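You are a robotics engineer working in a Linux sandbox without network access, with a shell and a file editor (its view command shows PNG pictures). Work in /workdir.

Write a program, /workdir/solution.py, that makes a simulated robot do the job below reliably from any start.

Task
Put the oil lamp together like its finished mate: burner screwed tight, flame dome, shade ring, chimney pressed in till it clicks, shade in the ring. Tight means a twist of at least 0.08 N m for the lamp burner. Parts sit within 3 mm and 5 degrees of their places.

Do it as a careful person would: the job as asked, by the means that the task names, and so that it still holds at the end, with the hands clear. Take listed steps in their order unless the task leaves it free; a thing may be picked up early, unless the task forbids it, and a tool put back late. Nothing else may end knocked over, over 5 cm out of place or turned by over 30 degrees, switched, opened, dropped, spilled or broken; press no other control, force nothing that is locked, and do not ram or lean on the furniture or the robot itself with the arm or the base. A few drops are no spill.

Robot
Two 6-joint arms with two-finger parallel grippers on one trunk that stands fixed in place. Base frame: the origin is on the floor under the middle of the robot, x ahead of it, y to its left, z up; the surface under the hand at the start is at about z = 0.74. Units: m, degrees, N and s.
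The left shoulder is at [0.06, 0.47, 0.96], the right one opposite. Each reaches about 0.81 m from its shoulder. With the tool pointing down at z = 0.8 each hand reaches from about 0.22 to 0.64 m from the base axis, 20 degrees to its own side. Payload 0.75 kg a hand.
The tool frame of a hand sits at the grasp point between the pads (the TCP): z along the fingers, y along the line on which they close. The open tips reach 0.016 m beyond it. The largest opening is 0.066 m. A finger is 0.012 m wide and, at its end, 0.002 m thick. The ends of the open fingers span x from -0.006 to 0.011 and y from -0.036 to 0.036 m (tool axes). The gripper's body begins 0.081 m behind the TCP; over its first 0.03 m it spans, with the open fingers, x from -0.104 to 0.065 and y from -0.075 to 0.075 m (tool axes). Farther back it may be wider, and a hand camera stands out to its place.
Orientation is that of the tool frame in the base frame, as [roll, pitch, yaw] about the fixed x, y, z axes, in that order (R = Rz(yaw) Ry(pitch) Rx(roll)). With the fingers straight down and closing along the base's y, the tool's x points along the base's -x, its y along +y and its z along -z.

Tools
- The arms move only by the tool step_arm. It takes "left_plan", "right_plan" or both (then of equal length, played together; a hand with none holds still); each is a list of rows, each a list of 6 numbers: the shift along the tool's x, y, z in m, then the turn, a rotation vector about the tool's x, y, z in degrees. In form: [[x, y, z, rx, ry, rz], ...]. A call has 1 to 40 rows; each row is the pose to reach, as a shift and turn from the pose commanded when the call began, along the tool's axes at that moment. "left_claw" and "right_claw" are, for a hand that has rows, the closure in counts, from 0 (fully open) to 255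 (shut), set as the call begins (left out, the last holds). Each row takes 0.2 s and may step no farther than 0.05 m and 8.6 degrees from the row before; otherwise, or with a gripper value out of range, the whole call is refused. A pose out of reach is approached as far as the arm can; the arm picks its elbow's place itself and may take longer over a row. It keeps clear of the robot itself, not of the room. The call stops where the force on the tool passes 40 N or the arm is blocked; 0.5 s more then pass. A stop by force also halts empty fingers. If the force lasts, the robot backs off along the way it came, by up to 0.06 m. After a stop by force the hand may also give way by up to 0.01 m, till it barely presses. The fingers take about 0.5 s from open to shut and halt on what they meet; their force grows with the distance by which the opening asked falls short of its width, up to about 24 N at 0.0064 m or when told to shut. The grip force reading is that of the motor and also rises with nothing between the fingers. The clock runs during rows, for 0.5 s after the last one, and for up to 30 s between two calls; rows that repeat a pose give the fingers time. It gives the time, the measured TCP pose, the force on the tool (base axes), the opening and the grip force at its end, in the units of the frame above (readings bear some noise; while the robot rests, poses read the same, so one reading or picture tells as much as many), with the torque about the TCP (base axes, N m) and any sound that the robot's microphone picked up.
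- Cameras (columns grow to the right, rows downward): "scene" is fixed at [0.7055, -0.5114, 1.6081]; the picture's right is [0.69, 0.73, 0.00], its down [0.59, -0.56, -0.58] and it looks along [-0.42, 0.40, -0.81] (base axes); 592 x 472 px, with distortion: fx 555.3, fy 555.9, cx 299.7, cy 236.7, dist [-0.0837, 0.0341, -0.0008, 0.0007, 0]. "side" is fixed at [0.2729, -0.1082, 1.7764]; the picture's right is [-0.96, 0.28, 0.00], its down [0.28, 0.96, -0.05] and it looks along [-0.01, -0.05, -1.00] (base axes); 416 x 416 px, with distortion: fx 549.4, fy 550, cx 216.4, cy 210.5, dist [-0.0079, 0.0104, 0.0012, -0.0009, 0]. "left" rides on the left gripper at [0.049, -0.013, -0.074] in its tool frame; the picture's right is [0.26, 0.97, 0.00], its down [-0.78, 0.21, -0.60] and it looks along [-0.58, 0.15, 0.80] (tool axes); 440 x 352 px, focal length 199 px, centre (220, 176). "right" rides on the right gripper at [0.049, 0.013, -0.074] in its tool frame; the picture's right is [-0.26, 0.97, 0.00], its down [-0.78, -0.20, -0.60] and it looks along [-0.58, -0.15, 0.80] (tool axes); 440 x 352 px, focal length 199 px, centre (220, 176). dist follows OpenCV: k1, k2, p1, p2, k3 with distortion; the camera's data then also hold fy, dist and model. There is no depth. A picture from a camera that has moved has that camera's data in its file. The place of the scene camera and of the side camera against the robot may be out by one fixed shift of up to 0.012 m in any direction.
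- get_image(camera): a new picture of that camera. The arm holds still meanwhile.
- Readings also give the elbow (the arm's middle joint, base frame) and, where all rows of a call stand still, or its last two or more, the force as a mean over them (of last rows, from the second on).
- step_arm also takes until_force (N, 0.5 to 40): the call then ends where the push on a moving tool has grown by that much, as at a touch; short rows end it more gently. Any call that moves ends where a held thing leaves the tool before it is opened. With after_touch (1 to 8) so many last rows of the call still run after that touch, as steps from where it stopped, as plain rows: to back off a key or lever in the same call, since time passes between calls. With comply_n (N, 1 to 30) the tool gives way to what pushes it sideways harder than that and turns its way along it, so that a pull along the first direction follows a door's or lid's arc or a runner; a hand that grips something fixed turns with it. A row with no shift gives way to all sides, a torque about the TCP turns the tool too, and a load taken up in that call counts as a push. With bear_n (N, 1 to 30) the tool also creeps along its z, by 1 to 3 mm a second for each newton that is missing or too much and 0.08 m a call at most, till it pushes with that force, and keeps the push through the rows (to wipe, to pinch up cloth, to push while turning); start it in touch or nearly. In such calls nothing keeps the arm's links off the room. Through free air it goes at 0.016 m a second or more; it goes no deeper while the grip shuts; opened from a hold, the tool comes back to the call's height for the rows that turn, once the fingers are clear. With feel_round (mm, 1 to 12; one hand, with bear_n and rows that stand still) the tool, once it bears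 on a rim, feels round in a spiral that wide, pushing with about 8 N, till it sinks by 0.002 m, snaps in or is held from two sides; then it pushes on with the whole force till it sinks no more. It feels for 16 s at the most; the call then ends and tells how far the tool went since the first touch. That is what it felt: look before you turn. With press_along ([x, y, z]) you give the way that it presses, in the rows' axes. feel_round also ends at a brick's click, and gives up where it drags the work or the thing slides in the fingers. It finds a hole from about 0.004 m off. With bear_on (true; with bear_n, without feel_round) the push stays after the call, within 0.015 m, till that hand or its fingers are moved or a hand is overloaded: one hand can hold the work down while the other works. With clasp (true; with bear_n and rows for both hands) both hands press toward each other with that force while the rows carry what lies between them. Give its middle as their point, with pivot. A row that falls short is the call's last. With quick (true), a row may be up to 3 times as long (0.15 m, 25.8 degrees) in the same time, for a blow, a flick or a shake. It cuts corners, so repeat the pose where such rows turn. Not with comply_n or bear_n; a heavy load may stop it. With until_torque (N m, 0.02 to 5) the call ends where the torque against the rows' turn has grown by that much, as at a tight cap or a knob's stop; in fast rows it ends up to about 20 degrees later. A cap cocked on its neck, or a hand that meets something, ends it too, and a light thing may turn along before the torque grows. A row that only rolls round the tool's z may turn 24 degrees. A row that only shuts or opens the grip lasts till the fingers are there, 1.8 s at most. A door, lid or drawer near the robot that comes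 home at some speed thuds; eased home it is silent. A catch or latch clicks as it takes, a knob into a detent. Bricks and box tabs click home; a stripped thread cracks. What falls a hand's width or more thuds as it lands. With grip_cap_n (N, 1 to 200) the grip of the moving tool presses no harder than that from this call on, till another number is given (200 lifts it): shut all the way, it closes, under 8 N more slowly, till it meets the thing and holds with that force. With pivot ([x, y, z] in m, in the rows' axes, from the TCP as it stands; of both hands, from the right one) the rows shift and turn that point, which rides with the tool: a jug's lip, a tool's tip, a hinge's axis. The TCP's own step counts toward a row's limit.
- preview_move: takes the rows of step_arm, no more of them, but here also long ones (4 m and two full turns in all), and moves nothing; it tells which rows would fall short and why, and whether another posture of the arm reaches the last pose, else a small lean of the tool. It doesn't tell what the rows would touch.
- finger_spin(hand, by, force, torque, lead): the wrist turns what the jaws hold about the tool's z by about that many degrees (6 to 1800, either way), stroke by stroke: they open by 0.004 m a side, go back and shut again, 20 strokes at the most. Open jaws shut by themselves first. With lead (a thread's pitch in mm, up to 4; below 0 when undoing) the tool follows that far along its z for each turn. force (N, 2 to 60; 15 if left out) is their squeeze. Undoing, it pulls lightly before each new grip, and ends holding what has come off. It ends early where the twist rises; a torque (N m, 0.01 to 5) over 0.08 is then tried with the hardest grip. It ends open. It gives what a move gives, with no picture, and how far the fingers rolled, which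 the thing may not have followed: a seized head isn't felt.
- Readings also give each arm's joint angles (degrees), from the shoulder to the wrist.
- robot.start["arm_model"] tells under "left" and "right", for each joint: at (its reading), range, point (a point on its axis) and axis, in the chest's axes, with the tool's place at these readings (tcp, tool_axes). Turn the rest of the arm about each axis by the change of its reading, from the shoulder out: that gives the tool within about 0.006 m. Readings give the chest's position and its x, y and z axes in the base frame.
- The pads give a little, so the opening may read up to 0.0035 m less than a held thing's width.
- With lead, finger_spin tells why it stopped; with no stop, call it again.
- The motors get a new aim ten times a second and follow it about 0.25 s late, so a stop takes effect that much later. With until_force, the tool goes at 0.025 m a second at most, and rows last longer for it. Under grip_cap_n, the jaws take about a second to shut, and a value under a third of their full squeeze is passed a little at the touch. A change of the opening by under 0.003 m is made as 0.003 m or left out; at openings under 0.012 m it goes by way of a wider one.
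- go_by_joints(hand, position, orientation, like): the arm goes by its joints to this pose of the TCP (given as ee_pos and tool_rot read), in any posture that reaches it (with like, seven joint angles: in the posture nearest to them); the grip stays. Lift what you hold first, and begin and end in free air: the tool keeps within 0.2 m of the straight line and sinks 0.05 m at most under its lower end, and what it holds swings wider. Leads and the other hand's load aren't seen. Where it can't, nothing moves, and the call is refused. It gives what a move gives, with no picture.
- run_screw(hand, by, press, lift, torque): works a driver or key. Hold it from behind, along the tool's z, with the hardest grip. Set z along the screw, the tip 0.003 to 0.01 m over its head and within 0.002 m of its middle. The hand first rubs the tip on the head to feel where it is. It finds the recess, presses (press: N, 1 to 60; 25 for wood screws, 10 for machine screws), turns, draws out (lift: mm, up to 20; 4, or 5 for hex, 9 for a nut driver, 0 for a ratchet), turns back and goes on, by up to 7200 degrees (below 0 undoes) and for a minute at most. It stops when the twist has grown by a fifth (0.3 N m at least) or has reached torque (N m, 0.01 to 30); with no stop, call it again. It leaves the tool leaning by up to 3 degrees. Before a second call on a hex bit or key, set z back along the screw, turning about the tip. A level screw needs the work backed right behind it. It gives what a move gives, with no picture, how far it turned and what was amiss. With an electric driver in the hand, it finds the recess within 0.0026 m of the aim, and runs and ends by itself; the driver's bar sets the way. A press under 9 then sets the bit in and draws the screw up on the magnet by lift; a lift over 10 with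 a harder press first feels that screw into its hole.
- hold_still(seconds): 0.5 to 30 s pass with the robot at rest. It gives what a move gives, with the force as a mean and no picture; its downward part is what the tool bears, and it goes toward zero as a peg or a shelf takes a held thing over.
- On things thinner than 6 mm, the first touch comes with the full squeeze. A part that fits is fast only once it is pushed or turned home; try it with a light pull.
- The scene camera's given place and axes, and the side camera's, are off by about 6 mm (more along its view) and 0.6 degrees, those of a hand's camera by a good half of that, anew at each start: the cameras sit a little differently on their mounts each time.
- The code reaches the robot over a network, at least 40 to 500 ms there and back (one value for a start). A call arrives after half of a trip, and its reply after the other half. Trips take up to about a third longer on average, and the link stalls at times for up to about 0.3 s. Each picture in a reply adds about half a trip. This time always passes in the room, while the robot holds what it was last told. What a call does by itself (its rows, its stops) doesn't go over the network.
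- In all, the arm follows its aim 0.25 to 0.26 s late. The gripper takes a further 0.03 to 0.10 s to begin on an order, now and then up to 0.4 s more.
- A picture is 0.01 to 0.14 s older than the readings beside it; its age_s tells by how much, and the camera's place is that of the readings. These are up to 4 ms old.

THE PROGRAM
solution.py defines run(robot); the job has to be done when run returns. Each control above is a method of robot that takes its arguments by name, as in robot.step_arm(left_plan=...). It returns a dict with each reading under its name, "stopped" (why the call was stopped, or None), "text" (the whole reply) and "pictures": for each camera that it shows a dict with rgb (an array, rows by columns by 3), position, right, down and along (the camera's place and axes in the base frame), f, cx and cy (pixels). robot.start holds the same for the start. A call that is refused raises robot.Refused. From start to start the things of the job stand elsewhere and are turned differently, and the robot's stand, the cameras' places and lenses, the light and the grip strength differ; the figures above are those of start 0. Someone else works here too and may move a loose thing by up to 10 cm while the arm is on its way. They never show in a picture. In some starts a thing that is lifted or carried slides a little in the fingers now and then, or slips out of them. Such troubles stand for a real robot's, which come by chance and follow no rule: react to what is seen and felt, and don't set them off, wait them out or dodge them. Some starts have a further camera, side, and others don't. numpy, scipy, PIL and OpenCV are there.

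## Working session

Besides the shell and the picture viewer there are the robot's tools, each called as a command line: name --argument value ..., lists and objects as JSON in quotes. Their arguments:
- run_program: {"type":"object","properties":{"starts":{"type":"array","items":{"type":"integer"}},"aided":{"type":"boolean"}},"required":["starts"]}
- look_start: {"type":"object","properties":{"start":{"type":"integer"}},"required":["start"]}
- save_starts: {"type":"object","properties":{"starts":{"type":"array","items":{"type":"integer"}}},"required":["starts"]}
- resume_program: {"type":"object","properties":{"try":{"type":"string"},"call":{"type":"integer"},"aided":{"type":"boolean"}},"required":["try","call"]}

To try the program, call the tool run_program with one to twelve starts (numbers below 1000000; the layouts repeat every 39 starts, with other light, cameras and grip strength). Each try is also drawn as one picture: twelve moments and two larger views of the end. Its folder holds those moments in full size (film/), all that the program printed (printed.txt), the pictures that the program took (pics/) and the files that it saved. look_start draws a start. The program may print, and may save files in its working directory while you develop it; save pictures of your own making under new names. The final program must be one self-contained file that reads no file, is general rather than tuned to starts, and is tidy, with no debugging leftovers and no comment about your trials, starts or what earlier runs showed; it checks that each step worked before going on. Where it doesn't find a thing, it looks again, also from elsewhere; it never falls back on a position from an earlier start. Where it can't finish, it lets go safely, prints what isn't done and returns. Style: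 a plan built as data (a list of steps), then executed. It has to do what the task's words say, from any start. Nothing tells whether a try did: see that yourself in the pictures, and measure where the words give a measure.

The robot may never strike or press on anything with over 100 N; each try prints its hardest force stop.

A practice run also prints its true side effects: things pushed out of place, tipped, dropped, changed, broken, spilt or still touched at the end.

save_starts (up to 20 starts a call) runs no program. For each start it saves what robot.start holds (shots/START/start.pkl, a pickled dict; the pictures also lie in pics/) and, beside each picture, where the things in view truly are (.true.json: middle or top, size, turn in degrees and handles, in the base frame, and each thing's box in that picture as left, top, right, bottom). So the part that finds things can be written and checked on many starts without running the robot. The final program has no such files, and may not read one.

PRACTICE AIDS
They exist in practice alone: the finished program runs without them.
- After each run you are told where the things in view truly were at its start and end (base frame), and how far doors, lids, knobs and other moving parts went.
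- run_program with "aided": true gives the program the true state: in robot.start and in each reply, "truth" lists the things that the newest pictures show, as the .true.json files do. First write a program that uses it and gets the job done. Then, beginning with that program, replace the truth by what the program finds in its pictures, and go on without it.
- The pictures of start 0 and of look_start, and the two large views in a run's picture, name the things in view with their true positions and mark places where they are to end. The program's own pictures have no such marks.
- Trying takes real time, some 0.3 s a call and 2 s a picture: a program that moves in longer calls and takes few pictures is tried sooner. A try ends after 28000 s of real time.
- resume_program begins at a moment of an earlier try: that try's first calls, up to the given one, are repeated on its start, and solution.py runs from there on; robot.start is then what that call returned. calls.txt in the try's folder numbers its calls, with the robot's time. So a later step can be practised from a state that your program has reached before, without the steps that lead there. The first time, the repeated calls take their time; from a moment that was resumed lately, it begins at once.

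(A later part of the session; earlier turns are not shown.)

```bash
cd /workdir; cat src/s4_arm.py src/s5_plan.py
```

```text
# ---------------------------------------------------------------- moving

PARKED = np.array([0.0, -42, 132, 0, 85, 0])
ROBOT_FRONT, ROBOT_TOP, CLUTTER_TOP = 0.175, 0.845, TABLE + 0.04
STIFFNESS = np.array([43, 265, 227, 10.4, 37, 10.4])
SLOW_END = (0.01, 0.006, 0.003, 0.0015, 0.0005, 0)


def clearance(points, obstacles, floor):
    """How far points keep from the floor, the robot's stand and the obstacles, up to 0.06 m."""
    least = min(points[:, 2].min() - floor, np.maximum(*(points[:, ::2] - [ROBOT_FRONT, ROBOT_TOP]).T).min(), 0.06)
    for shape, back in obstacles:
        local = carry(back, points)
        local = local[norm(local - shape.middle, axis=1) < shape.size + max(least, 0)]
        if len(local):
            least = min(least, shape.distance(local).min())
    return least


def room_at(hand, q, obstacles, gap, load=(), floor=TABLE, grazing=False):
    """The clearance of an arm and its load in a true posture; grazing fingers need only stay above the floor."""
    elbow, wrist, tool = chain(hand, q)
    body = np.vstack([carry(tool, GRIPPER), np.linspace(elbow, wrist, 8)])
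    fingers = np.vstack([finger_cuts(gap, np.linspace(0.016, -0.075, 11)).reshape(-1, 3), *load])
    fingers = carry(tool, fingers)
    below = 0 if grazing and fingers[:, 2].min() > floor else floor
    return min(clearance(body, obstacles, floor), clearance(fingers, obstacles, below))


class Trouble(Exception):
    """A step did not go as it should; it may be tried again."""


class Arms:
    """Moves the arms to true poses, making up for the joints' friction, and takes the pictures."""

    def __init__(self, robot):
        self.robot, self.world = robot, World()
        self.cameras = [camera for camera in ('scene', 'side') if camera in robot.start['pictures']]
        self.read(robot.start)
        self.command = dict(self.world.joints)
        self.in_step, self.sounds = dict.fromkeys(HANDS, False), ''
        self.learnt = {hand: np.zeros((2, 6)) for hand in HANDS}
        self.lag = {hand: np.zeros(6) for hand in HANDS}

    def read(self, reply):
        self.reply = reply
        for hand in HANDS:
            q = np.delete(reply[f'{hand}_joint angles'], 2)
            axes = Rotation.from_euler('xyz', reply[f'{hand}_tool_rot'], degrees=True).as_matrix()
            fine = posture_near(hand, pose(reply[f'{hand}_ee_pos'], axes), q)
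            self.world.joints[hand] = q if fine is None or abs(fine - q).max() > 0.3 else (q + fine) / 2
            self.world.gap[hand] = reply[f'{hand}_finger_gap']

    def call(self, control, **arguments):
        try:
            self.read(getattr(self.robot, control)(**arguments))
        except self.robot.Refused as refusal:
            raise Trouble(f'{control} was refused: {refusal}') from refusal
        self.sounds += str(self.reply.get('heard') or '')
        return self.reply

    def heard_click(self):
        return 'click' in self.sounds or 'snap' in self.sounds

    def feel(self, hand):
        """Makes sure that the fingers still have their part."""
        name, world = self.held(hand), self.world
        if name and not HOLDS[name].gaps[0] < world.gap[hand] < HOLDS[name].gaps[1]:
            world.lay(name, world.frame(name), ON_TABLE)
            world.lost.add(name)
            raise Trouble(f'the {name} is not between the fingers')

    def picture(self, camera):
        return self.world.view(camera, self.robot.get_image(camera=camera)['pictures'][camera])

    def held(self, hand):
        return next((name for name, body in self.world.bodies.items() if body.parent == hand), None)

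    # The joints stop short of their command, by more where they lift the arm.

    def lags(self, hand, q):
        """Reading less command for each joint, after it has gone down (row 0) or up (row 1) in angle."""
        out = norm(np.mean([chain(hand, q)[1], forward(hand, q)[:3, 3]], 0)[:2] - SHOULDER[hand][:2])
        usual = [[0.15, 4.0 * out, 0.9, 0.2, 0.22, 0.2], [-0.15, 0.28, 0.12, -0.2, -0.22, -0.2]]
        return usual + self.learnt[hand]

    def resume(self, hand):
        """After a stop, the robot commands the pose that the arm has got to."""
        self.lag[hand] = np.zeros(6)
        self.command[hand] = self.world.joints[hand]
        self.in_step[hand] = False

    def send(self, hand, commands, **options):
        """Plays commanded postures as rows; returns why the robot stopped, if it did."""
        frames = [forward(hand, self.command[hand])]
        for q in commands:
            twist = change(frames[-1], forward(hand, q))
            roll = norm(twist[:3]) < 1e-6 and norm(np.cross(twist[3:], frames[-1][:3, 2])) < 1e-6
            count = int(max(norm(twist[:3]) / 0.045, np.degrees(norm(twist[3:])) / (22 if roll else 8))) + 1
            frames += [nudged(frames[-1], twist * k / count) for k in range(1, count + 1)]
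        self.command[hand] = commands[-1]
        for first in range(0, len(frames) - 1, 40):
            rows = [change(np.eye(4), inverse(frames[first]) @ frame) for frame in frames[first + 1:first + 41]]
            plan = [[*map(float, row[:3]), *map(float, np.degrees(row[3:]))] for row in rows]
            reply = self.call('step_arm', **{f'{hand}_plan': plan}, **options)
            self.in_step[hand] &= 'out of reach' not in reply['text']
            if reply['stopped']:
                self.resume(hand)
                break
        self.feel(hand)
        return reply['stopped']

    def follow(self, hand, path, **options):
        """Goes through true postures, each joint commanded ahead by its lag."""
        commands, last = [], self.world.joints[hand]
        moved = np.zeros(6, int)
        for q in path:
            q = q - self.world.offsets(hand, q - self.world.offsets(hand, q))
            going = abs(q - last) > 0.04
            moved = np.where(going, np.sign(q - last), moved).astype(int)
            self.lag[hand] = np.where(moved, self.lags(hand, q)[(moved + 1) // 2, range(6)], self.lag[hand])
            last = np.where(going, q, last)
            commands.append(np.where(moved, last - self.lag[hand], self.command[hand]))
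        self.miss = None
        stop = self.send(hand, commands, **options)
        if not stop:
            self.miss = moved, self.world.joints[hand] - last
        return stop

    def line(self, hand, *goals, step=0.015):
        """The true postures along straight lines from where the tool is, with a slow end."""
        start, path = self.world.frame(hand), [self.world.posture(hand)]
        for goal in goals:
            twist = change(start, goal)
            length = max(norm(twist[:3]), np.degrees(norm(twist[3:])) * step / 6, 1e-6)
            ending = [left for left in SLOW_END if left < 0.7 * length] if goal is goals[-1] else [0]
            for left in [*np.linspace(length, ending[0], int((length - ending[0]) / step) + 2)[1:-1], *ending]:
                q = posture_near(hand, nudged(start, twist * (1 - left / length)), path[-1])
                if q is None or leeway(q) < -6:
                    raise Trouble('a straight move leaves the reach of the arm')
                path.append(q)
            start = goal
        return path[1:]

    def free_move(self, hand, path):
        """Follows a path through free air, and corrects the lags by what the move missed."""
        if not self.in_step[hand]:
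            self.jump(hand, self.world.joints[hand] - self.lags(hand, self.world.joints[hand]).mean(0))
        stop = self.follow(hand, path)
        if stop:
            raise Trouble(f'the {hand} arm was stopped: {stop}')
        moved, miss = self.miss
        for joint in np.flatnonzero(moved):
            self.learnt[hand][(moved[joint] + 1) // 2, joint] += 0.2 * np.clip(miss[joint], -0.6, 0.6)

    def slide(self, hand, *goals):
        self.free_move(hand, self.line(hand, *goals))

    def settle(self, hand, goal, point, within=0.0008, height=0.002):
        """Brings a point of the tool to its place in the goal, within so much sideways and in height.

        The shoulder and the elbow have the most play, so the tool always comes from above, and the
        last bit sideways is made up by the base and the wrist."""
        for _ in range(9):
            now = self.world.frame(hand)
            off, turn = carry(goal, point) - carry(now, point), change(now, goal)[3:]
            aside, askew = norm(off[:2]), np.degrees(norm(turn))
            if aside < within and abs(off[2]) < height and askew < 1.5:
                return
            if off[2] < -0.005:
                self.slide(hand, shifted(goal, Z * min(height, 0.001)))
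            elif off[2] > height or aside > 0.004 or askew > 1.5:
                self.slide(hand, shifted(goal, Z * 0.007), shifted(goal, Z * min(height, 0.001)))
            elif off[2] < -height:
                self.slide(hand, shifted(now, off * [1, 1, 0.8] if aside > within else Z * off[2] * 0.8))
            else:
                self.trim(hand, point, off, turn)
        if norm(carry(goal, point) - carry(self.world.frame(hand), point)) > 0.005:
            raise Trouble(f'the {hand} arm does not get to its place')

    def trim(self, hand, point, off, turn):
        q, now = self.world.posture(hand), self.world.frame(hand) @ pose(point)
        weights = np.array([1, 1, 0.2, 0.04, 0.04, 0.02])
        slopes = np.array([change(now, forward(hand, q + e * 0.01) @ pose(point)) * 100 * weights
                           for e in np.eye(6)]).T
        wanted, options = np.concatenate([off, turn]) * weights, []
        for joints in ([0], [3], [4], [2], [0, 4], [3, 4], [0, 3], [0, 2]):
            steps = np.zeros(6)
            steps[joints] = np.linalg.lstsq(slopes[:, joints], wanted, rcond=None)[0]
            play = sum(norm(slopes[:, j]) ** 2 * (0.3 if j == 2 else 0.08) ** 2 for j in joints)
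            options.append((norm(slopes @ steps - wanted) ** 2 + play + 1e-7 * norm(steps) ** 2, steps))
        steps = min(options, key=lambda option: option[0])[1]
        self.free_move(hand, [q + steps * share for share in (0.4, 0.7, 0.9, 1)])

    def jump(self, hand, q):
        """Goes by the joints to a read posture, which also puts the command in step."""
        goal = forward(hand, q)
        turned = Rotation.from_matrix(goal[:3, :3]).as_euler('xyz', degrees=True)
        reply = self.call('go_by_joints', hand=hand, position=goal[:3, 3].tolist(), orientation=turned.tolist(),
                          like=np.insert(q, 2, 0).tolist())
        if reply['stopped']:
            self.resume(hand)
            raise Trouble(f"the {hand} arm was stopped: {reply['stopped']}")
        self.command[hand], self.lag[hand], self.in_step[hand] = q, self.world.joints[hand] - q, True
        self.feel(hand)

    def press(self, hand, force, point):
        """Commands each joint so far beyond its reading that a point of the tool pushes straight down."""
        q = self.world.joints[hand]
        heights = np.array([carry(forward(hand, q + e * 0.01), point)[2] for e in np.eye(6)])
        levers = (carry(forward(hand, q), point)[2] - heights) / np.radians(0.01)
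        down, up = self.lags(hand, q)
        self.lag[hand] = down + (up - down) * ramp(levers, -0.03, 0.03)
        goal = q - self.lag[hand] + np.degrees(force * levers / STIFFNESS)
        return self.send(hand, np.linspace(self.command[hand], goal, 6)[1:])

    def grip(self, hand, gap):
        counts = int(np.clip(round(255 * (1 - gap / OPEN)), 0, 255))
        self.call('step_arm', **{f'{hand}_plan': [[0] * 6] * 3, f'{hand}_claw': counts})
        if self.reply['stopped']:
            self.resume(hand)
        self.feel(hand)

    # Keeping clear of things.

    def load(self, hand):
        name = self.held(hand)
        return [carry(self.world.within(name, hand), self.world.bodies[name].shape.points())] if name else []

    def travel(self, hand, goal):
        """Goes to a true posture, lifting the arm from the shoulder as far as is needed to pass over things."""
        start, obstacles, load = self.world.posture(hand), self.world.obstacles(), self.load(hand)

        def room(q, floor=TABLE):
            return room_at(hand, q, obstacles, self.world.gap[hand], load, floor)

        def between(a, b):
            return list(np.linspace(a, b, int(max(abs(b - a) / [3, 3, 3, 7, 6, 7])) + 2)[1:])

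        flips, ends = start[4] * goal[4] < 0, [room(start), room(goal)]
        options = []
        for lifts in sorted(itertools.product((0, 6, 12, 20, 30, 45, 60), repeat=2), key=sum):
            a, b = (q - np.eye(6)[1] * min(lift, q[1] - JOINT_LOW[1]) for q, lift in zip((start, goal), lifts))
            legs = between(start, a), between(a, b), between(b, goal)
            near = not flips and norm(forward(hand, a)[:2, 3] - forward(hand, b)[:2, 3]) < 0.05
            wanted = min(0.03, 0.7 * min(ends)) if near else 0.055 if flips else 0.035
            spare = min(min(room(q, TABLE if near else CLUTTER_TOP) for q in legs[1] + [a]) - wanted,
                        *(min(map(room, leg)) - min(0.015, 0.6 * end, end) for leg, end in zip(legs[::2], ends)))
            options.append((spare, legs))
            if spare >= 0:
                break
        spare, legs = max(options, key=lambda option: option[0])
        if spare < -0.012:
            raise Trouble('there is no clear way for the arm')
        if flips or not self.in_step[hand]:
            stop = self.follow(hand, legs[0]) if norm(legs[0][-1] - start) > 1 else None
            if not stop:
                self.jump(hand, legs[1][-1] - self.world.offsets(hand, legs[1][-1]))
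                stop = self.follow(hand, legs[2]) if norm(legs[1][-1] - goal) > 1 else None
        else:
            path = [q for leg, a in zip(legs, (start, legs[0][-1], legs[1][-1])) if norm(leg[-1] - a) > 0.01
                    for q in leg]
            stop = self.follow(hand, path) if path else None
        if stop:
            raise Trouble(f'the {hand} arm was stopped: {stop}')

    def park(self, hand):
        if norm(self.world.posture(hand) - PARKED) > 12:
            self.travel(hand, PARKED)


# ---------------------------------------------------------------- choosing hands, grasps and places

@dataclass(frozen=True)
class Hold:
    """How a part is handled."""
    height: float           # of the fingertips on its axis
    gaps: tuple             # the least and the most that the opening reads with the part in it
    opening: float          # of the fingers as they go round it
    leans: tuple = ()       # of the tool against its axis as it goes onto the lamp, the best first
    rises: tuple = ()       # above its seat, at which it is lined up with the lamp
    waist: float = 0.0      # where on its axis it is taken when it lies


HOLDS = {
    'font': Hold(0.088, (0.023, 0.034), 0.046),
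    'burner': Hold(0.007, (0.035, 0.051), OPEN, (0,), (0.011,), 0.02),
    'dome': Hold(0.0125, (0.019, 0.029), 0.042, (20, 10, 30, 0, 40), (0.021,), 0.011),
    'ring': Hold(0.002, (0.044, 0.055), 0.062, (20, 10, 30, 0, 40), (0.025,)),
    'chimney': Hold(0.086, (0.02, 0.045), 0.05, (10, 20, 0, 30), (0.033, 0.018), 0.087),
    'shade': Hold(0.0605, (0.044, 0.056), OPEN, (20, 30, 10, 40, 0), (0.124, 0.016)),
}
PARTS = tuple(SEAT)
LEANS = (10, 20, 0, 30, 40, 50)
SLANTS = (30, 22, 38, 10, 0, -15, -30, -45, 48)
TURNS = range(0, 360, 15)
CLEAR_TURNS = {'ring': range(30, 360, 60), 'burner': [turn for turn in TURNS if (turn + 45) % 180 <= 90]}
TOO_DEAR, DEAD_END = 2.0, 20


@dataclass
class Way:
    """A way to take or to put a part: the tool's frame in the part's, the part's frame, the posture above it."""
    cost: float = np.inf
    hand: str = None
    grasp: np.ndarray = None
    frame: np.ndarray = None
    posture: np.ndarray = None

    def plus(self, cost):
        return replace(self, cost=self.cost + cost)


def cheapest(ways):
    return min(ways, key=lambda way: way.cost, default=Way())


def upright_grasp(name, lean, turn):
    axes = spin(Z, turn) @ spin(Y, 180 - lean)
    return pose(Z * (HOLDS[name].height + 0.003 * np.sin(np.radians(lean))) - axes @ FINGERTIP, axes)


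def lying_grasps(name, lean, roll=0):
    """The tool's two frames across a lying part, rolled about its axis from straight above."""
    both = (spin(Z, roll + 90 - 90 * way) @ spin(Y, 180 - way * lean) for way in (1, -1))
    return [pose(Z * HOLDS[name].waist - axes @ (FINGERTIP - Z * (0.004 if roll else 0.008)), axes) for axes in both]


def lean_of(grasp):
    """How far the tool leans against a part's axis: above zero with the camera on the lower side."""
    return np.degrees(np.arctan2(-grasp[2, 0], -grasp[2, 2]))


def turned(frame):
    return [frame @ pose(axes=spin(Z, turn)) for turn in TURNS]


class Planner:
    """Weighs the ways in which the arms can take the parts and put them somewhere."""

    def __init__(self, world):
        self.world = world

    def best(self, hand, name, pairs, rise, obstacles, roll=0):
        """The best of these (frame, grasp) pairs to come down to from so far above, with the wrist near a roll."""
        now, options, best = self.world.posture(hand), [], Way()
        for frame, grasp in pairs:
            for first in postures(hand, shifted(frame @ grasp, Z * rise)):
                last = posture_near(hand, frame @ grasp, first) if leeway(first) > 0 else None
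                if last is not None and leeway(last) > 0 and first[4] * last[4] > 0 and abs(last - first).max() < 45:
                    cost = 0.002 * (abs(first - now).max() + abs(first[5] - roll)) + 0.004 * abs(first[3])
                    cost += 0.3 * (first[4] < 0) + ramp(min(leeway(first), leeway(last)), 18, 0) ** 2
                    options.append((Way(cost, hand, grasp, frame, first), last))
        for way, last in sorted(options, key=lambda option: option[0].cost):
            if way.cost < best.cost:
                room = min(room_at(hand, q, obstacles, HOLDS[name].opening, grazing=True)
                           for q in np.linspace(way.posture, last, 3))
                best = cheapest([best, way.plus(2 * ramp(room, 0.025, 0.004) ** 2 if room > 0.004 else np.inf)])
        return best

    def take(self, hand, name, frame, grasps):
        obstacles = self.world.obstacles(name, self.world.bodies[name].parent or name)
        return self.best(hand, name, [(frame, grasp) for grasp in grasps], 0.065, obstacles)

    def take_upright(self, hand, name, frame, lean):
        turns = CLEAR_TURNS[name] if name in self.world.turn_known else TURNS
        return self.take(hand, name, frame, [upright_grasp(name, lean, turn) for turn in turns])

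    def takes(self, hand, name):
        """The ways in which a hand can take a part from where it is, the best first."""
        frame, tilt = self.world.frame(name), self.world.tilt(name)
        if tilt < 20:
            ways = [self.take_upright(hand, name, frame, lean).plus(0.15 * rank) for rank, lean in enumerate(LEANS)]
        else:
            ways = [self.take(hand, name, frame, [grasp]).plus(0.15 * rank + abs(roll) / 20)
                    for rank, slant in enumerate(SLANTS) for roll in (0, 15, -15, 28, -28, 40, -40)
                    for grasp in lying_grasps(name, tilt - slant, roll)]
        return sorted((way for way in ways if way.cost < np.inf), key=lambda way: way.cost)

    def onto_lamp(self, hand, name, grasp, font):
        if not -12 < lean_of(grasp) < max(HOLDS[name].leans) + 12:
            return Way()
        return self.best(hand, name, [(seat, grasp) for seat in turned(font @ pose(Z * SEAT[name]))],
                         HOLDS[name].rises[0] + 0.025, self.world.obstacles(name, 'font'),
                         -150 * MIRROR[hand] if name == 'burner' else 0)

    def servers(self, name, font):
        """The cost of putting a part on the lamp, for each hand and lean with which it can be done."""
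        costs = {(hand, lean): self.onto_lamp(hand, name, upright_grasp(name, lean, 0), font).cost + 0.2 * rank
                 for hand in HANDS for rank, lean in enumerate(HOLDS[name].leans)}
        return {key: cost for key, cost in costs.items() if cost < TOO_DEAR}

    def workable(self, font):
        """Whether the lamp can be put together with the font at this frame, the wrist turning all round."""
        obstacles = self.world.obstacles('font', 'burner')
        tools = [seat @ upright_grasp('burner', 0, 0) for seat in turned(font @ pose(Z * SEAT['burner']))]
        return any(cost < 0.9 and all(room_at(hand, q, obstacles, OPEN) > 0.012
                                      for tool in tools for q in postures(hand, tool)[:1])
                   for (hand, _), cost in self.servers('burner', font).items()) and bool(self.servers('shade', font))

    def direct(self, name, frame, servers):
        """The best way to take a standing part such that the same hand can put it on the lamp."""
        best = Way()
        for (hand, lean), cost in sorted(servers.items(), key=lambda item: item[1]):
            if cost < best.cost and angle(frame[:3, 2], Z) < 20:
                best = cheapest([best, self.take_upright(hand, name, frame, lean).plus(cost)])
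        return best

    def places(self, hand, name, shun=None):
        """Free places from which a part can go on to the lamp, each as its cost and its frames, the best first."""
        world, shape, here = self.world, SHAPES[name], self.world.middle(name)
        servers = {} if name == 'font' else self.servers(name, world.frame('font'))
        others = [(world.middle(other), world.bodies[other].shape.size) for other in world.known()
                  if name not in (other, world.bodies[other].parent)]
        spots, places = [], []
        for spot in table_grid(0.03, (0.25, 0.56), (-0.42, 0.13)):
            room = min((norm((at - spot)[:2]) - size for at, size in others), default=1) - shape.radius
            far = {side: max(abs(norm((spot - SHOULDER[side])[:2]) - 0.42) - 0.05, 0) / 0.18 for side in HANDS}
            cost = 2 * ramp(room, 0.08, 0.02) ** 2 + ramp(spot[0], 0.32, 0.22) + norm((here - spot)[:2])
            cost += far[hand] ** 2 + min((far[side] ** 2 for side, _ in servers), default=0)
            if room > 0.02 and (shun is None or norm((shun - spot)[:2]) > 0.16):
                spots.append((cost, spot))
        for cost, spot in sorted(spots, key=lambda entry: entry[0])[:14]:
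            for rest in RESTS[name]:
                frames = [resting(shape, rest, spot, turn) for turn in TURNS]
                if rest[0]:
                    grasps = lying_grasps(name, rest[0] - SLANTS[0])
                    places.append((cost + 2.6, [f for f in frames if self.take(hand, name, f, grasps).cost < 0.7]))
                elif name == 'font':
                    places += [(cost, frames)] if len(places) < 4 and self.workable(frames[0]) else []
                else:
                    places.append((cost + min(self.direct(name, frames[0], servers).cost, DEAD_END), frames))
        return sorted(places, key=lambda place: place[0])

    def onto_table(self, hand, name, grasp, places):
        best, obstacles = Way(), self.world.obstacles(name)
        for cost, frames in places:
            if cost < best.cost:
                way = self.best(hand, name, [(frame, grasp) for frame in frames], 0.04, obstacles)
                best = cheapest([best, way.plus(cost)])
        return best

    def relay(self, name, shun=None):
        """The best way to take a part in order to set it down where it is handier."""
        best = Way()
        for hand in HANDS:
            takes = self.takes(hand, name)[:10]
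            places = self.places(hand, name, shun) if takes else []
            for way in takes:
                if places and way.cost + places[0][0] < best.cost:
                    best = cheapest([best, way.plus(self.onto_table(hand, name, way.grasp, places).cost)])
        return best if best.cost < DEAD_END else Way()

    def route(self, name):
        """The way to take a part, and whether it can go straight onto the lamp then."""
        way = self.direct(name, self.world.frame(name), self.servers(name, self.world.frame('font')))
        relay = self.relay(name) if way.cost > TOO_DEAR else Way()
        return (relay, False) if relay.cost < way.cost + 1 else (way, True)

    def blocker(self, name):
        """A loose part without which there would be a way for this one."""
        return next((other for other in PARTS[PARTS.index(name) + 1:] if other in self.world.known()
                     and Planner(self.world.supposing(gone=[other])).route(name)[0].cost < np.inf), None)

    def crowded(self):
        """Whether the lamp, as it grows, would keep the hands from a part that they can take otherwise."""
        def free(name, **change):
            planner = Planner(self.world.supposing(PARTS[:PARTS.index(name)], **change))
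            return any(way.cost < TOO_DEAR for hand in HANDS for way in planner.takes(hand, name))

        return any(not free(name) and free(name, gone=['font']) for name in PARTS if name in self.world.known())
```

```bash
cd /workdir; cat dev/harness.py dev/mk.py dev/short.sh dev/tt.py dev/rl.py dev/t_plan.py; ls runs
```

```text
# ======== development harness
import pickle, builtins, time as _time, copy as _copy, traceback, base64, zlib
np.set_printoptions(linewidth=220, suppress=True, precision=2)
_LOG = open('log.txt', 'w')
def note(*a): builtins.print(*a, file=_LOG, flush=True)
def print(*a): builtins.print(*a); note('PRINT', *a)
_TRUE={'china lamp font':'font','lamp burner':'burner','flame dome':'dome','shade ring':'ring','lamp shade':'shade','lamp chimney':'chimney','finished oil lamp':'mate'}
def _snap(w):
    d = {k: _copy.deepcopy(v) for k, v in w.__dict__.items() if k not in ('bodies', 'options', 'last_fit')}
    d['bodies'] = {n: (b.parent, b.base.copy()) for n, b in w.bodies.items()}
    return d
def _restore(w, d):
    for n, (p, b) in d['bodies'].items(): w.put(n, p, b, np.eye(6))
    w.__dict__.update({k: v for k, v in d.items() if k != 'bodies'})
class _Proxy:
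    def __init__(s, robot):
        s.robot, s.start, s.Refused, s.n, s.looks, s.calls, s.truth = robot, robot.start, robot.Refused, _RESUME_AT, [], [], {}
        s.seen(robot.start)
    def seen(s, r):
        s.fresh = {_TRUE[t['name']]: t for t in r.get('truth', []) if t['name'] in _TRUE}; s.truth.update(s.fresh)
        if 'burner' in s.fresh:
            t = s.fresh['burner']; t['centre'] = np.array(t['centre']) - spin(Z, t['yaw']) @ [0.005, 0, 0]
    def __getattr__(s, name):
        def f(**k):
            try: r = getattr(s.robot, name)(**k)
            except s.Refused as e: note('REFUSED', name, e); raise
            s.n += 1; s.seen(r)
            s.calls.append((s.n, name, k, {a: b for a, b in r.items() if a != 'pictures'}))
            if name == 'get_image': s.pic = (s.n, k['camera'], {a: b for a, b in r['pictures'][k['camera']].items() if a != 'rgb'})
            elif name != 'preview_move':
                h = k.get('hand') or ('left' if 'left_plan' in k else 'right'); extra = {a: b for a, b in k.items() if a not in ('left_plan', 'right_plan', 'position', 'orientation', 'like', 'hand')}
                note(f"#{s.n} {r['time']:.1f}s {name[:4]} {h[0]} n={len(k.get(h + '_plan', []))}", extra or '', (np.array(r[h + '_ee_pos']) * 1e3).round(1), 'gap', round(r[h + '_finger_gap'] * 1e3, 1), 'F', r[h + '_wrist_force'], r[h + '_ft_torque'], *[l for l in r['text'].split('\n') if not l.startswith(('time', 'left_', 'right_', 'chest', 'right joints', 'left joints'))])
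            return r
        return f
_RESUME_AT, _STATE = 0, None
def _wrap(cls, name, before=None, after=None):
    old = getattr(cls, name)
    def new(self, *a, **k):
        if before: before(self, *a, **k)
        r = old(self, *a, **k)
        if after: after(self, r, *a, **k)
        return r
    setattr(cls, name, new)
def _before_view(w, camera, picture):
    if hasattr(_P, 'pic') and 'pic' in _P.__dict__: _P.looks.append((*_P.pic, _snap(w), dict(_P.fresh)))
def _after_track(w, r, view, name):
    if r is not None:
        f = w.last_fit; _T.append(f"{name[:2] if ' ' not in name else 'ms'}{'' if r else '!'}:{f.quality:.2f}/{f.share:.1f}/{w.surprise if f.quality > 0.5 else -1:.0f}" if f.share else name[:2] + ':none')
def _after_observe(w, r, view):
    o = []
    for n, t in _P.fresh.items():
        if n in w.bodies and r.get(n) and n != 'mate': o.append(f"{n[:2]}{((w.middle(n) - t['centre']) * 1e3).round(1)}" + (f"t{angle(w.frame(n)[:3, 2], Z):.1f}/{t['tilt']}" if w.bodies[n].parent else ''))
    note(f'#{_P.n} look {view.camera}', *_T, '| err', *o); _T.clear()
def _after_search(w, r, name, views): note('search', name, [v.camera for v in views], r, np.round(sorted([e for e, f in w.options])[::-1][:3], 2), w.middle(name).round(3).tolist() if r else ''); _T.clear()
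def _after_settle(a, r, hand, goal, point, *x, **k): note('  settle', (carry(a.world.frame(hand), point) - carry(goal, point)) * 1e3, np.degrees(change(goal, a.world.frame(hand))[3:]), 'q', a.world.posture(hand).round(0))
_T = []
_wrap(World, 'view', _before_view); _wrap(World, 'track', None, _after_track); _wrap(World, 'observe', None, _after_observe); _wrap(World, 'search', None, _after_search)
_wrap(World, 'fit_fingers', None, lambda w, r, v: note('fingers', v.camera, r, w.state[w.slot[v.camera, 'mount']][:3] * 1e3))
_wrap(Arms, 'settle', None, _after_settle)
_wrap(World, 'find_turn', None, lambda w, r, v, n: note('turn', n, w.spoke_score.max().round(2), np.median(w.spoke_score).round(2), round(heading_of(w.frame(n)[:3, 0])), _P.truth.get(n, {}).get('yaw', 0)))
for _n in ('pick', 'set_down', 'move', 'align', 'sink', 'regrip', 'leave', 'find'):
    _wrap(Job, _n, (lambda n: lambda j, *a: note('>>', n, *[(x.hand, round(float(x.cost), 2), round(angle(-x.grasp[:3, 2], Z)), x.posture.round(0).tolist()) if isinstance(x, Way) else x for x in a]) if n != 'find' else None)(_n))
_wrap(Job, 'bring', None, lambda j, r, hand, name, frame: note('  misfit', (j.world.within(name, 'font')[:3, 3] - Z * SEAT.get(name, 0)) * 1e3, round(j.world.tilt(name), 1)) if name != 'font' else None)
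_wrap(Job, 'check_seat', None, lambda j, r, hand, name: note('  seat', name, np.array(j.misfit(name)) * [1e3, 1e3, 1]))
def mark(job, label):
    note('MARK', label, _P.n)
    d = dict(world=_snap(job.world), arms={k: _copy.deepcopy(v) for k, v in job.arms.__dict__.items() if k not in ('robot', 'world', 'reply')}, job={k: _copy.deepcopy(v) for k, v in job.__dict__.items() if k not in ('arms', 'world', 'views', 'view', 'planner')})
    pickle.dump(d, open(f'mark_{_P.n}.pkl', 'wb'))
_run = run
def run(robot):
    global _P
    _P = _Proxy(robot); t = _time.time()
    try: (globals().get('experiment') or _run)(_P)
    except Exception: note(traceback.format_exc()); builtins.print(traceback.format_exc()[-900:])
    finally:
        pickle.dump((_P.looks, _P.calls), open('looks.pkl', 'wb')); note('real', round(_time.time() - t), 'cpu', round(_time.process_time()))

def truth(job, *names, cam='scene'):
    _P.get_image(camera=cam); note('  truth', *[f"{n} {(np.array(_P.fresh[n]['centre']) * 1e3).round(1)} yaw {_P.fresh[n]['yaw']} tilt {_P.fresh[n]['tilt']} {({k: v for k, v in _P.fresh[n].items() if k not in ('name', 'centre', 'size', 'yaw', 'tilt', 'foot_top_z', 'box')}) or ''};" for n in names if n in _P.fresh])

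_wrap(Arms, 'press', lambda a, h, f, p: setattr(a, '_q0', a.world.joints[h]), lambda a, r, h, f, p: note('  press', f, 'moved', a.world.joints[h] - a._q0, 'lag', a.world.joints[h] - a.command[h]))
_wrap(World, 'search_lamp', None, lambda w, r, name, views: (note('search_lamp', name, r, np.round(sorted([e for e, f in w.options])[::-1][:3], 2), (w.within(name, 'font')[:3, 3] - Z * SEAT[name]) * 1e3 if r else '', w.tilt(name) if r else ''), _T.clear()))
_wrap(Job, 'recover', lambda j: note('>> recover'))
def _attempt(job, step, old=Job.attempt):
    if step.words in job.__dict__.setdefault('done', set()): return True
    note('STEP', step.words); ok = old(job, step)
    if ok: job.done.add(step.words); mark(job, step.part)
    return ok
Job.attempt = _attempt
def _job_init(job, robot, old=Job.__init__):
    if _STATE: robot.start.setdefault('pictures', {})
    old(job, robot)
    if _STATE:
        d = pickle.loads(zlib.decompress(base64.b64decode(_STATE))); _restore(job.world, d['world']); job.arms.__dict__.update(d['arms']); job.__dict__.update(d['job'])
Job.__init__ = _job_init
_wrap(Job, 'offer', None, lambda j, r, name: mark(j, 'offered ' + name))
"""mk.py [final] | [exp.py] [run call]"""
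import sys,glob,base64,zlib
s=''.join(open(f).read() for f in sorted(glob.glob('/workdir/src/s*.py')))
a=sys.argv[1:]
if a[:1]!=['final']:
    s+=open('/workdir/dev/harness.py').read()
    if a and a[0].endswith('.py'): s+=open('/workdir/dev/'+a.pop(0)).read()
    if a: s+=f"\n_RESUME_AT={a[1]}\n_STATE={base64.b64encode(zlib.compress(open(f'/workdir/runs/{a[0]}/mark_{a[1]}.pkl','rb').read()))!r}\n"
compile(s,'solution.py','exec'); open('/workdir/solution.py','w').write(s)
#!/bin/bash
# compact log: short.sh [rundir]
d=${1:-$(ls -d /workdir/runs/* | tail -1)}; [ -d "$d" ] || d=$(ls -d /workdir/runs/$1* | head -1)
sed -E "s/  */ /g; s/ step / /; s/\[ /[/g; s/ \]/]/g; s/, 'grip_cap_n': 200//; s/\{'(right|left)_claw': ([0-9]+)\}/claw\2/; s/ [0-9.]+s ([lr]) n=/ \1/; s/(stopped in row [0-9]+[^;]*);.*/\1/; s/, /,/g; s/gap /g/" $d/log.txt
"""tt.py run from to names: truth along the calls"""
import pickle,sys,glob,numpy as np
l,c=pickle.load(open(glob.glob(f'/workdir/runs/{sys.argv[1]}*')[0]+'/looks.pkl','rb'))
for n,name,k,r in c:
    if int(sys.argv[2])<=n<=int(sys.argv[3]) and name!='get_image':
        print(n,*[f"{w} {(np.array(t['centre'])*1e3).round(1)} y{t['yaw']:.0f} t{t['tilt']};" for w in sys.argv[4:] for t in r.get('truth',[]) if t['name'].endswith(w) and 'finished' not in t['name']])
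"""rl.py run call[:name[:half_mm]] ...   replays looks offline and draws them"""
from ld import *
globals().update(load('s1_base.py','s2_vision.py','s3_world.py'))
from viz import *
import glob
np.set_printoptions(linewidth=200,suppress=True,precision=2)
def rundir(r): return glob.glob(f'/workdir/runs/{r}*')[0]
_C={}
def looks(run):
    if run not in _C: _C[run]=pickle.load(open(rundir(run)+'/looks.pkl','rb'))
    return _C[run]
def get(run,n):
    n_,cam,pic,d,truth=[l for l in looks(run)[0] if l[0]==n][0]; w=World()
    for k,(p,b) in d['bodies'].items(): w.put(k,p,b,np.eye(6))
    import copy; w.__dict__.update({k:copy.deepcopy(v) for k,v in d.items() if k!='bodies'})
    ns=[c[0] for c in looks(run)[1] if c[1]=='get_image']; fs=sorted(glob.glob(rundir(run)+'/pics/*.png'),key=lambda s:int(s.split('/')[-1].split('_')[0])); f=fs[len(fs)-len(ns)+ns.index(n)]; assert cam in f.split('/')[-1]
    pic=dict(pic,rgb=cv2.imread(f)[...,::-1]); return w,w.view(cam,pic),truth
def draw(run,n,name=None,half=None,size=440,observe=True,lines=True,cls=None):
    w,v,truth=get(run,n)
    if observe: res=w.observe(v)
    else: res={}
    L=[(v.outline(b.shape,w.frame(k),w.screens(k),2),(0,0,255) if res.get(k) else (255,0,255)) for k,b in w.bodies.items() if v.depth(w.middle(k))>0.03 and lines]
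    flip=v.camera in HANDS; img=None if cls is None else v.colours[cls]*(0.5+0.5*v.free)+0.2*(1-v.free)
    if name is None: im=overlay(v,L,None,size/v.image.shape[1],flip=flip,img=img)
    else:
        m=w.middle(name); u=v.project(m); r=(half/1000 if half else w.bodies[name].shape.size*1.5)*v.scale(m); im=overlay(v,L,np.r_[u-r,u+r],size/2/r,flip=flip,img=img)
    cv2.putText(im,f'{run} #{n}',(3,14),0,0.45,(255,255,0),1); return im
if __name__=='__main__':
    run=sys.argv[1]; ims=[]; size=440; cols=3
    for a in sys.argv[2:]:
        if a[0]=='s': size=int(a[1:]); continue
        if a[0]=='c': cols=int(a[1:]); continue
        if a[0]=='r': run=a[1:]; continue
        raw=a.endswith('-'); pre=a.endswith('<'); cls=a.split('=')[1] if '=' in a else None; a=a.split('=')[0].rstrip('-<').split(':')
        ims.append(draw(run,int(a[0]),a[1] if len(a)>1 else None,float(a[2]) if len(a)>2 else None,size,not pre,not raw,cls))
    grid(ims,min(cols,len(ims)),'/workdir/out/g.png')
"""plans every layout from the truth"""
from ld import *
globals().update(load('s1_base.py','s2_vision.py','s3_world.py','s4_arm.py','s5_plan.py'))
import tr
np.set_printoptions(linewidth=200,suppress=True,precision=2)
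class R: pass
def setup(i):
    r=R(); r.start=tr.load(i); a=Arms(r); w=a.world; T=tr.truth(i)
    for h in HANDS: w.joints[h]=PARKED.copy()
    for n,t in TRUE.items():
        if t not in T: continue
        t=T[t]; c=np.array(t['centre'])
        if n=='chimney': w.put(n,None,resting(SHAPES[n],RESTS[n][0],c,HEAD[i]),ON_TABLE)
        else: w.put(n,None,pose([c[0],c[1],TABLE]),ON_TABLE)
    if 'mate' in w.bodies:
        for part,kind in MATE_PARTS.items(): w.put(part,'mate',pose(Z*SEAT[kind]),spread(.5,.3))
    return a,w,Planner(w)
import os
if os.path.exists('/workdir/out/head.pkl'): HEAD=pickle.load(open('/workdir/out/head.pkl','rb'))
else:
    import t_start; HEAD={}
    for i in range(39):
        st=tr.load(i); st,w,V=t_start.start(i,[c for c in('scene','side') if c in st['pictures']])
        HEAD[i]=heading_of(w.frame('chimney')[:3,2]) if w.search('chimney',V) else 0.0
    pickle.dump(HEAD,open('/workdir/out/head.pkl','wb'))
def lean(way): return round(lean_of(way.grasp))
for i in eval(sys.argv[1]):
    NAME='font'; t0=time.time(); a,w,p=setup(i); o=[]
    def move(n,way,shun=None):
        if way.cost==np.inf: o.append(f'{n[:2]}:STUCK'); return False
        put=p.onto_table(way.hand,n,way.grasp,p.places(way.hand,n,shun)); w.lay(n,put.frame,ON_TABLE)
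        o.append(f'{n[:2]}>{way.hand[0]}{lean(way)}({way.cost:.1f}){w.middle(n)[:2]}'+('L' if w.tilt(n)>20 else '')); return True
    if not p.workable(w.frame('font')) or p.crowded(): move('font',p.relay('font'))
    for n in('burner','dome','ring','chimney','shade'):
        NAME=n
        if n not in w.bodies: o.append(n+'?'); continue
        for k in range(4):
            way,straight=p.route(n)
            if way.cost==np.inf:
                b=p.blocker(n)
                if b is None or not move(b,p.relay(b,w.middle(b)),w.middle(b)): o.append(n+':STUCK'); break
            elif straight: o.append(f'{n[:2]}:{way.hand[0]}{lean(way)}({way.cost:.1f})'); break
            else: move(n,way)
        w.put(n,'font',pose(Z*SEAT[n]),spread(1,1))
    print(i,' '.join(o),f'{time.time()-t0:.0f}s',flush=True)
003_start0
004_start0
005_start0
006_start2
006_start27
007_start7
008_start25
008_start27
009_start0
009_start1018
010_start0
011_start0
012_start0
013_start0
014_start0
015_start0
016_start0
017_start0
018_start0
019_start0
020_start0
021_start0
022_start2
023_start2
024_start34
025_start2
026_start2
```

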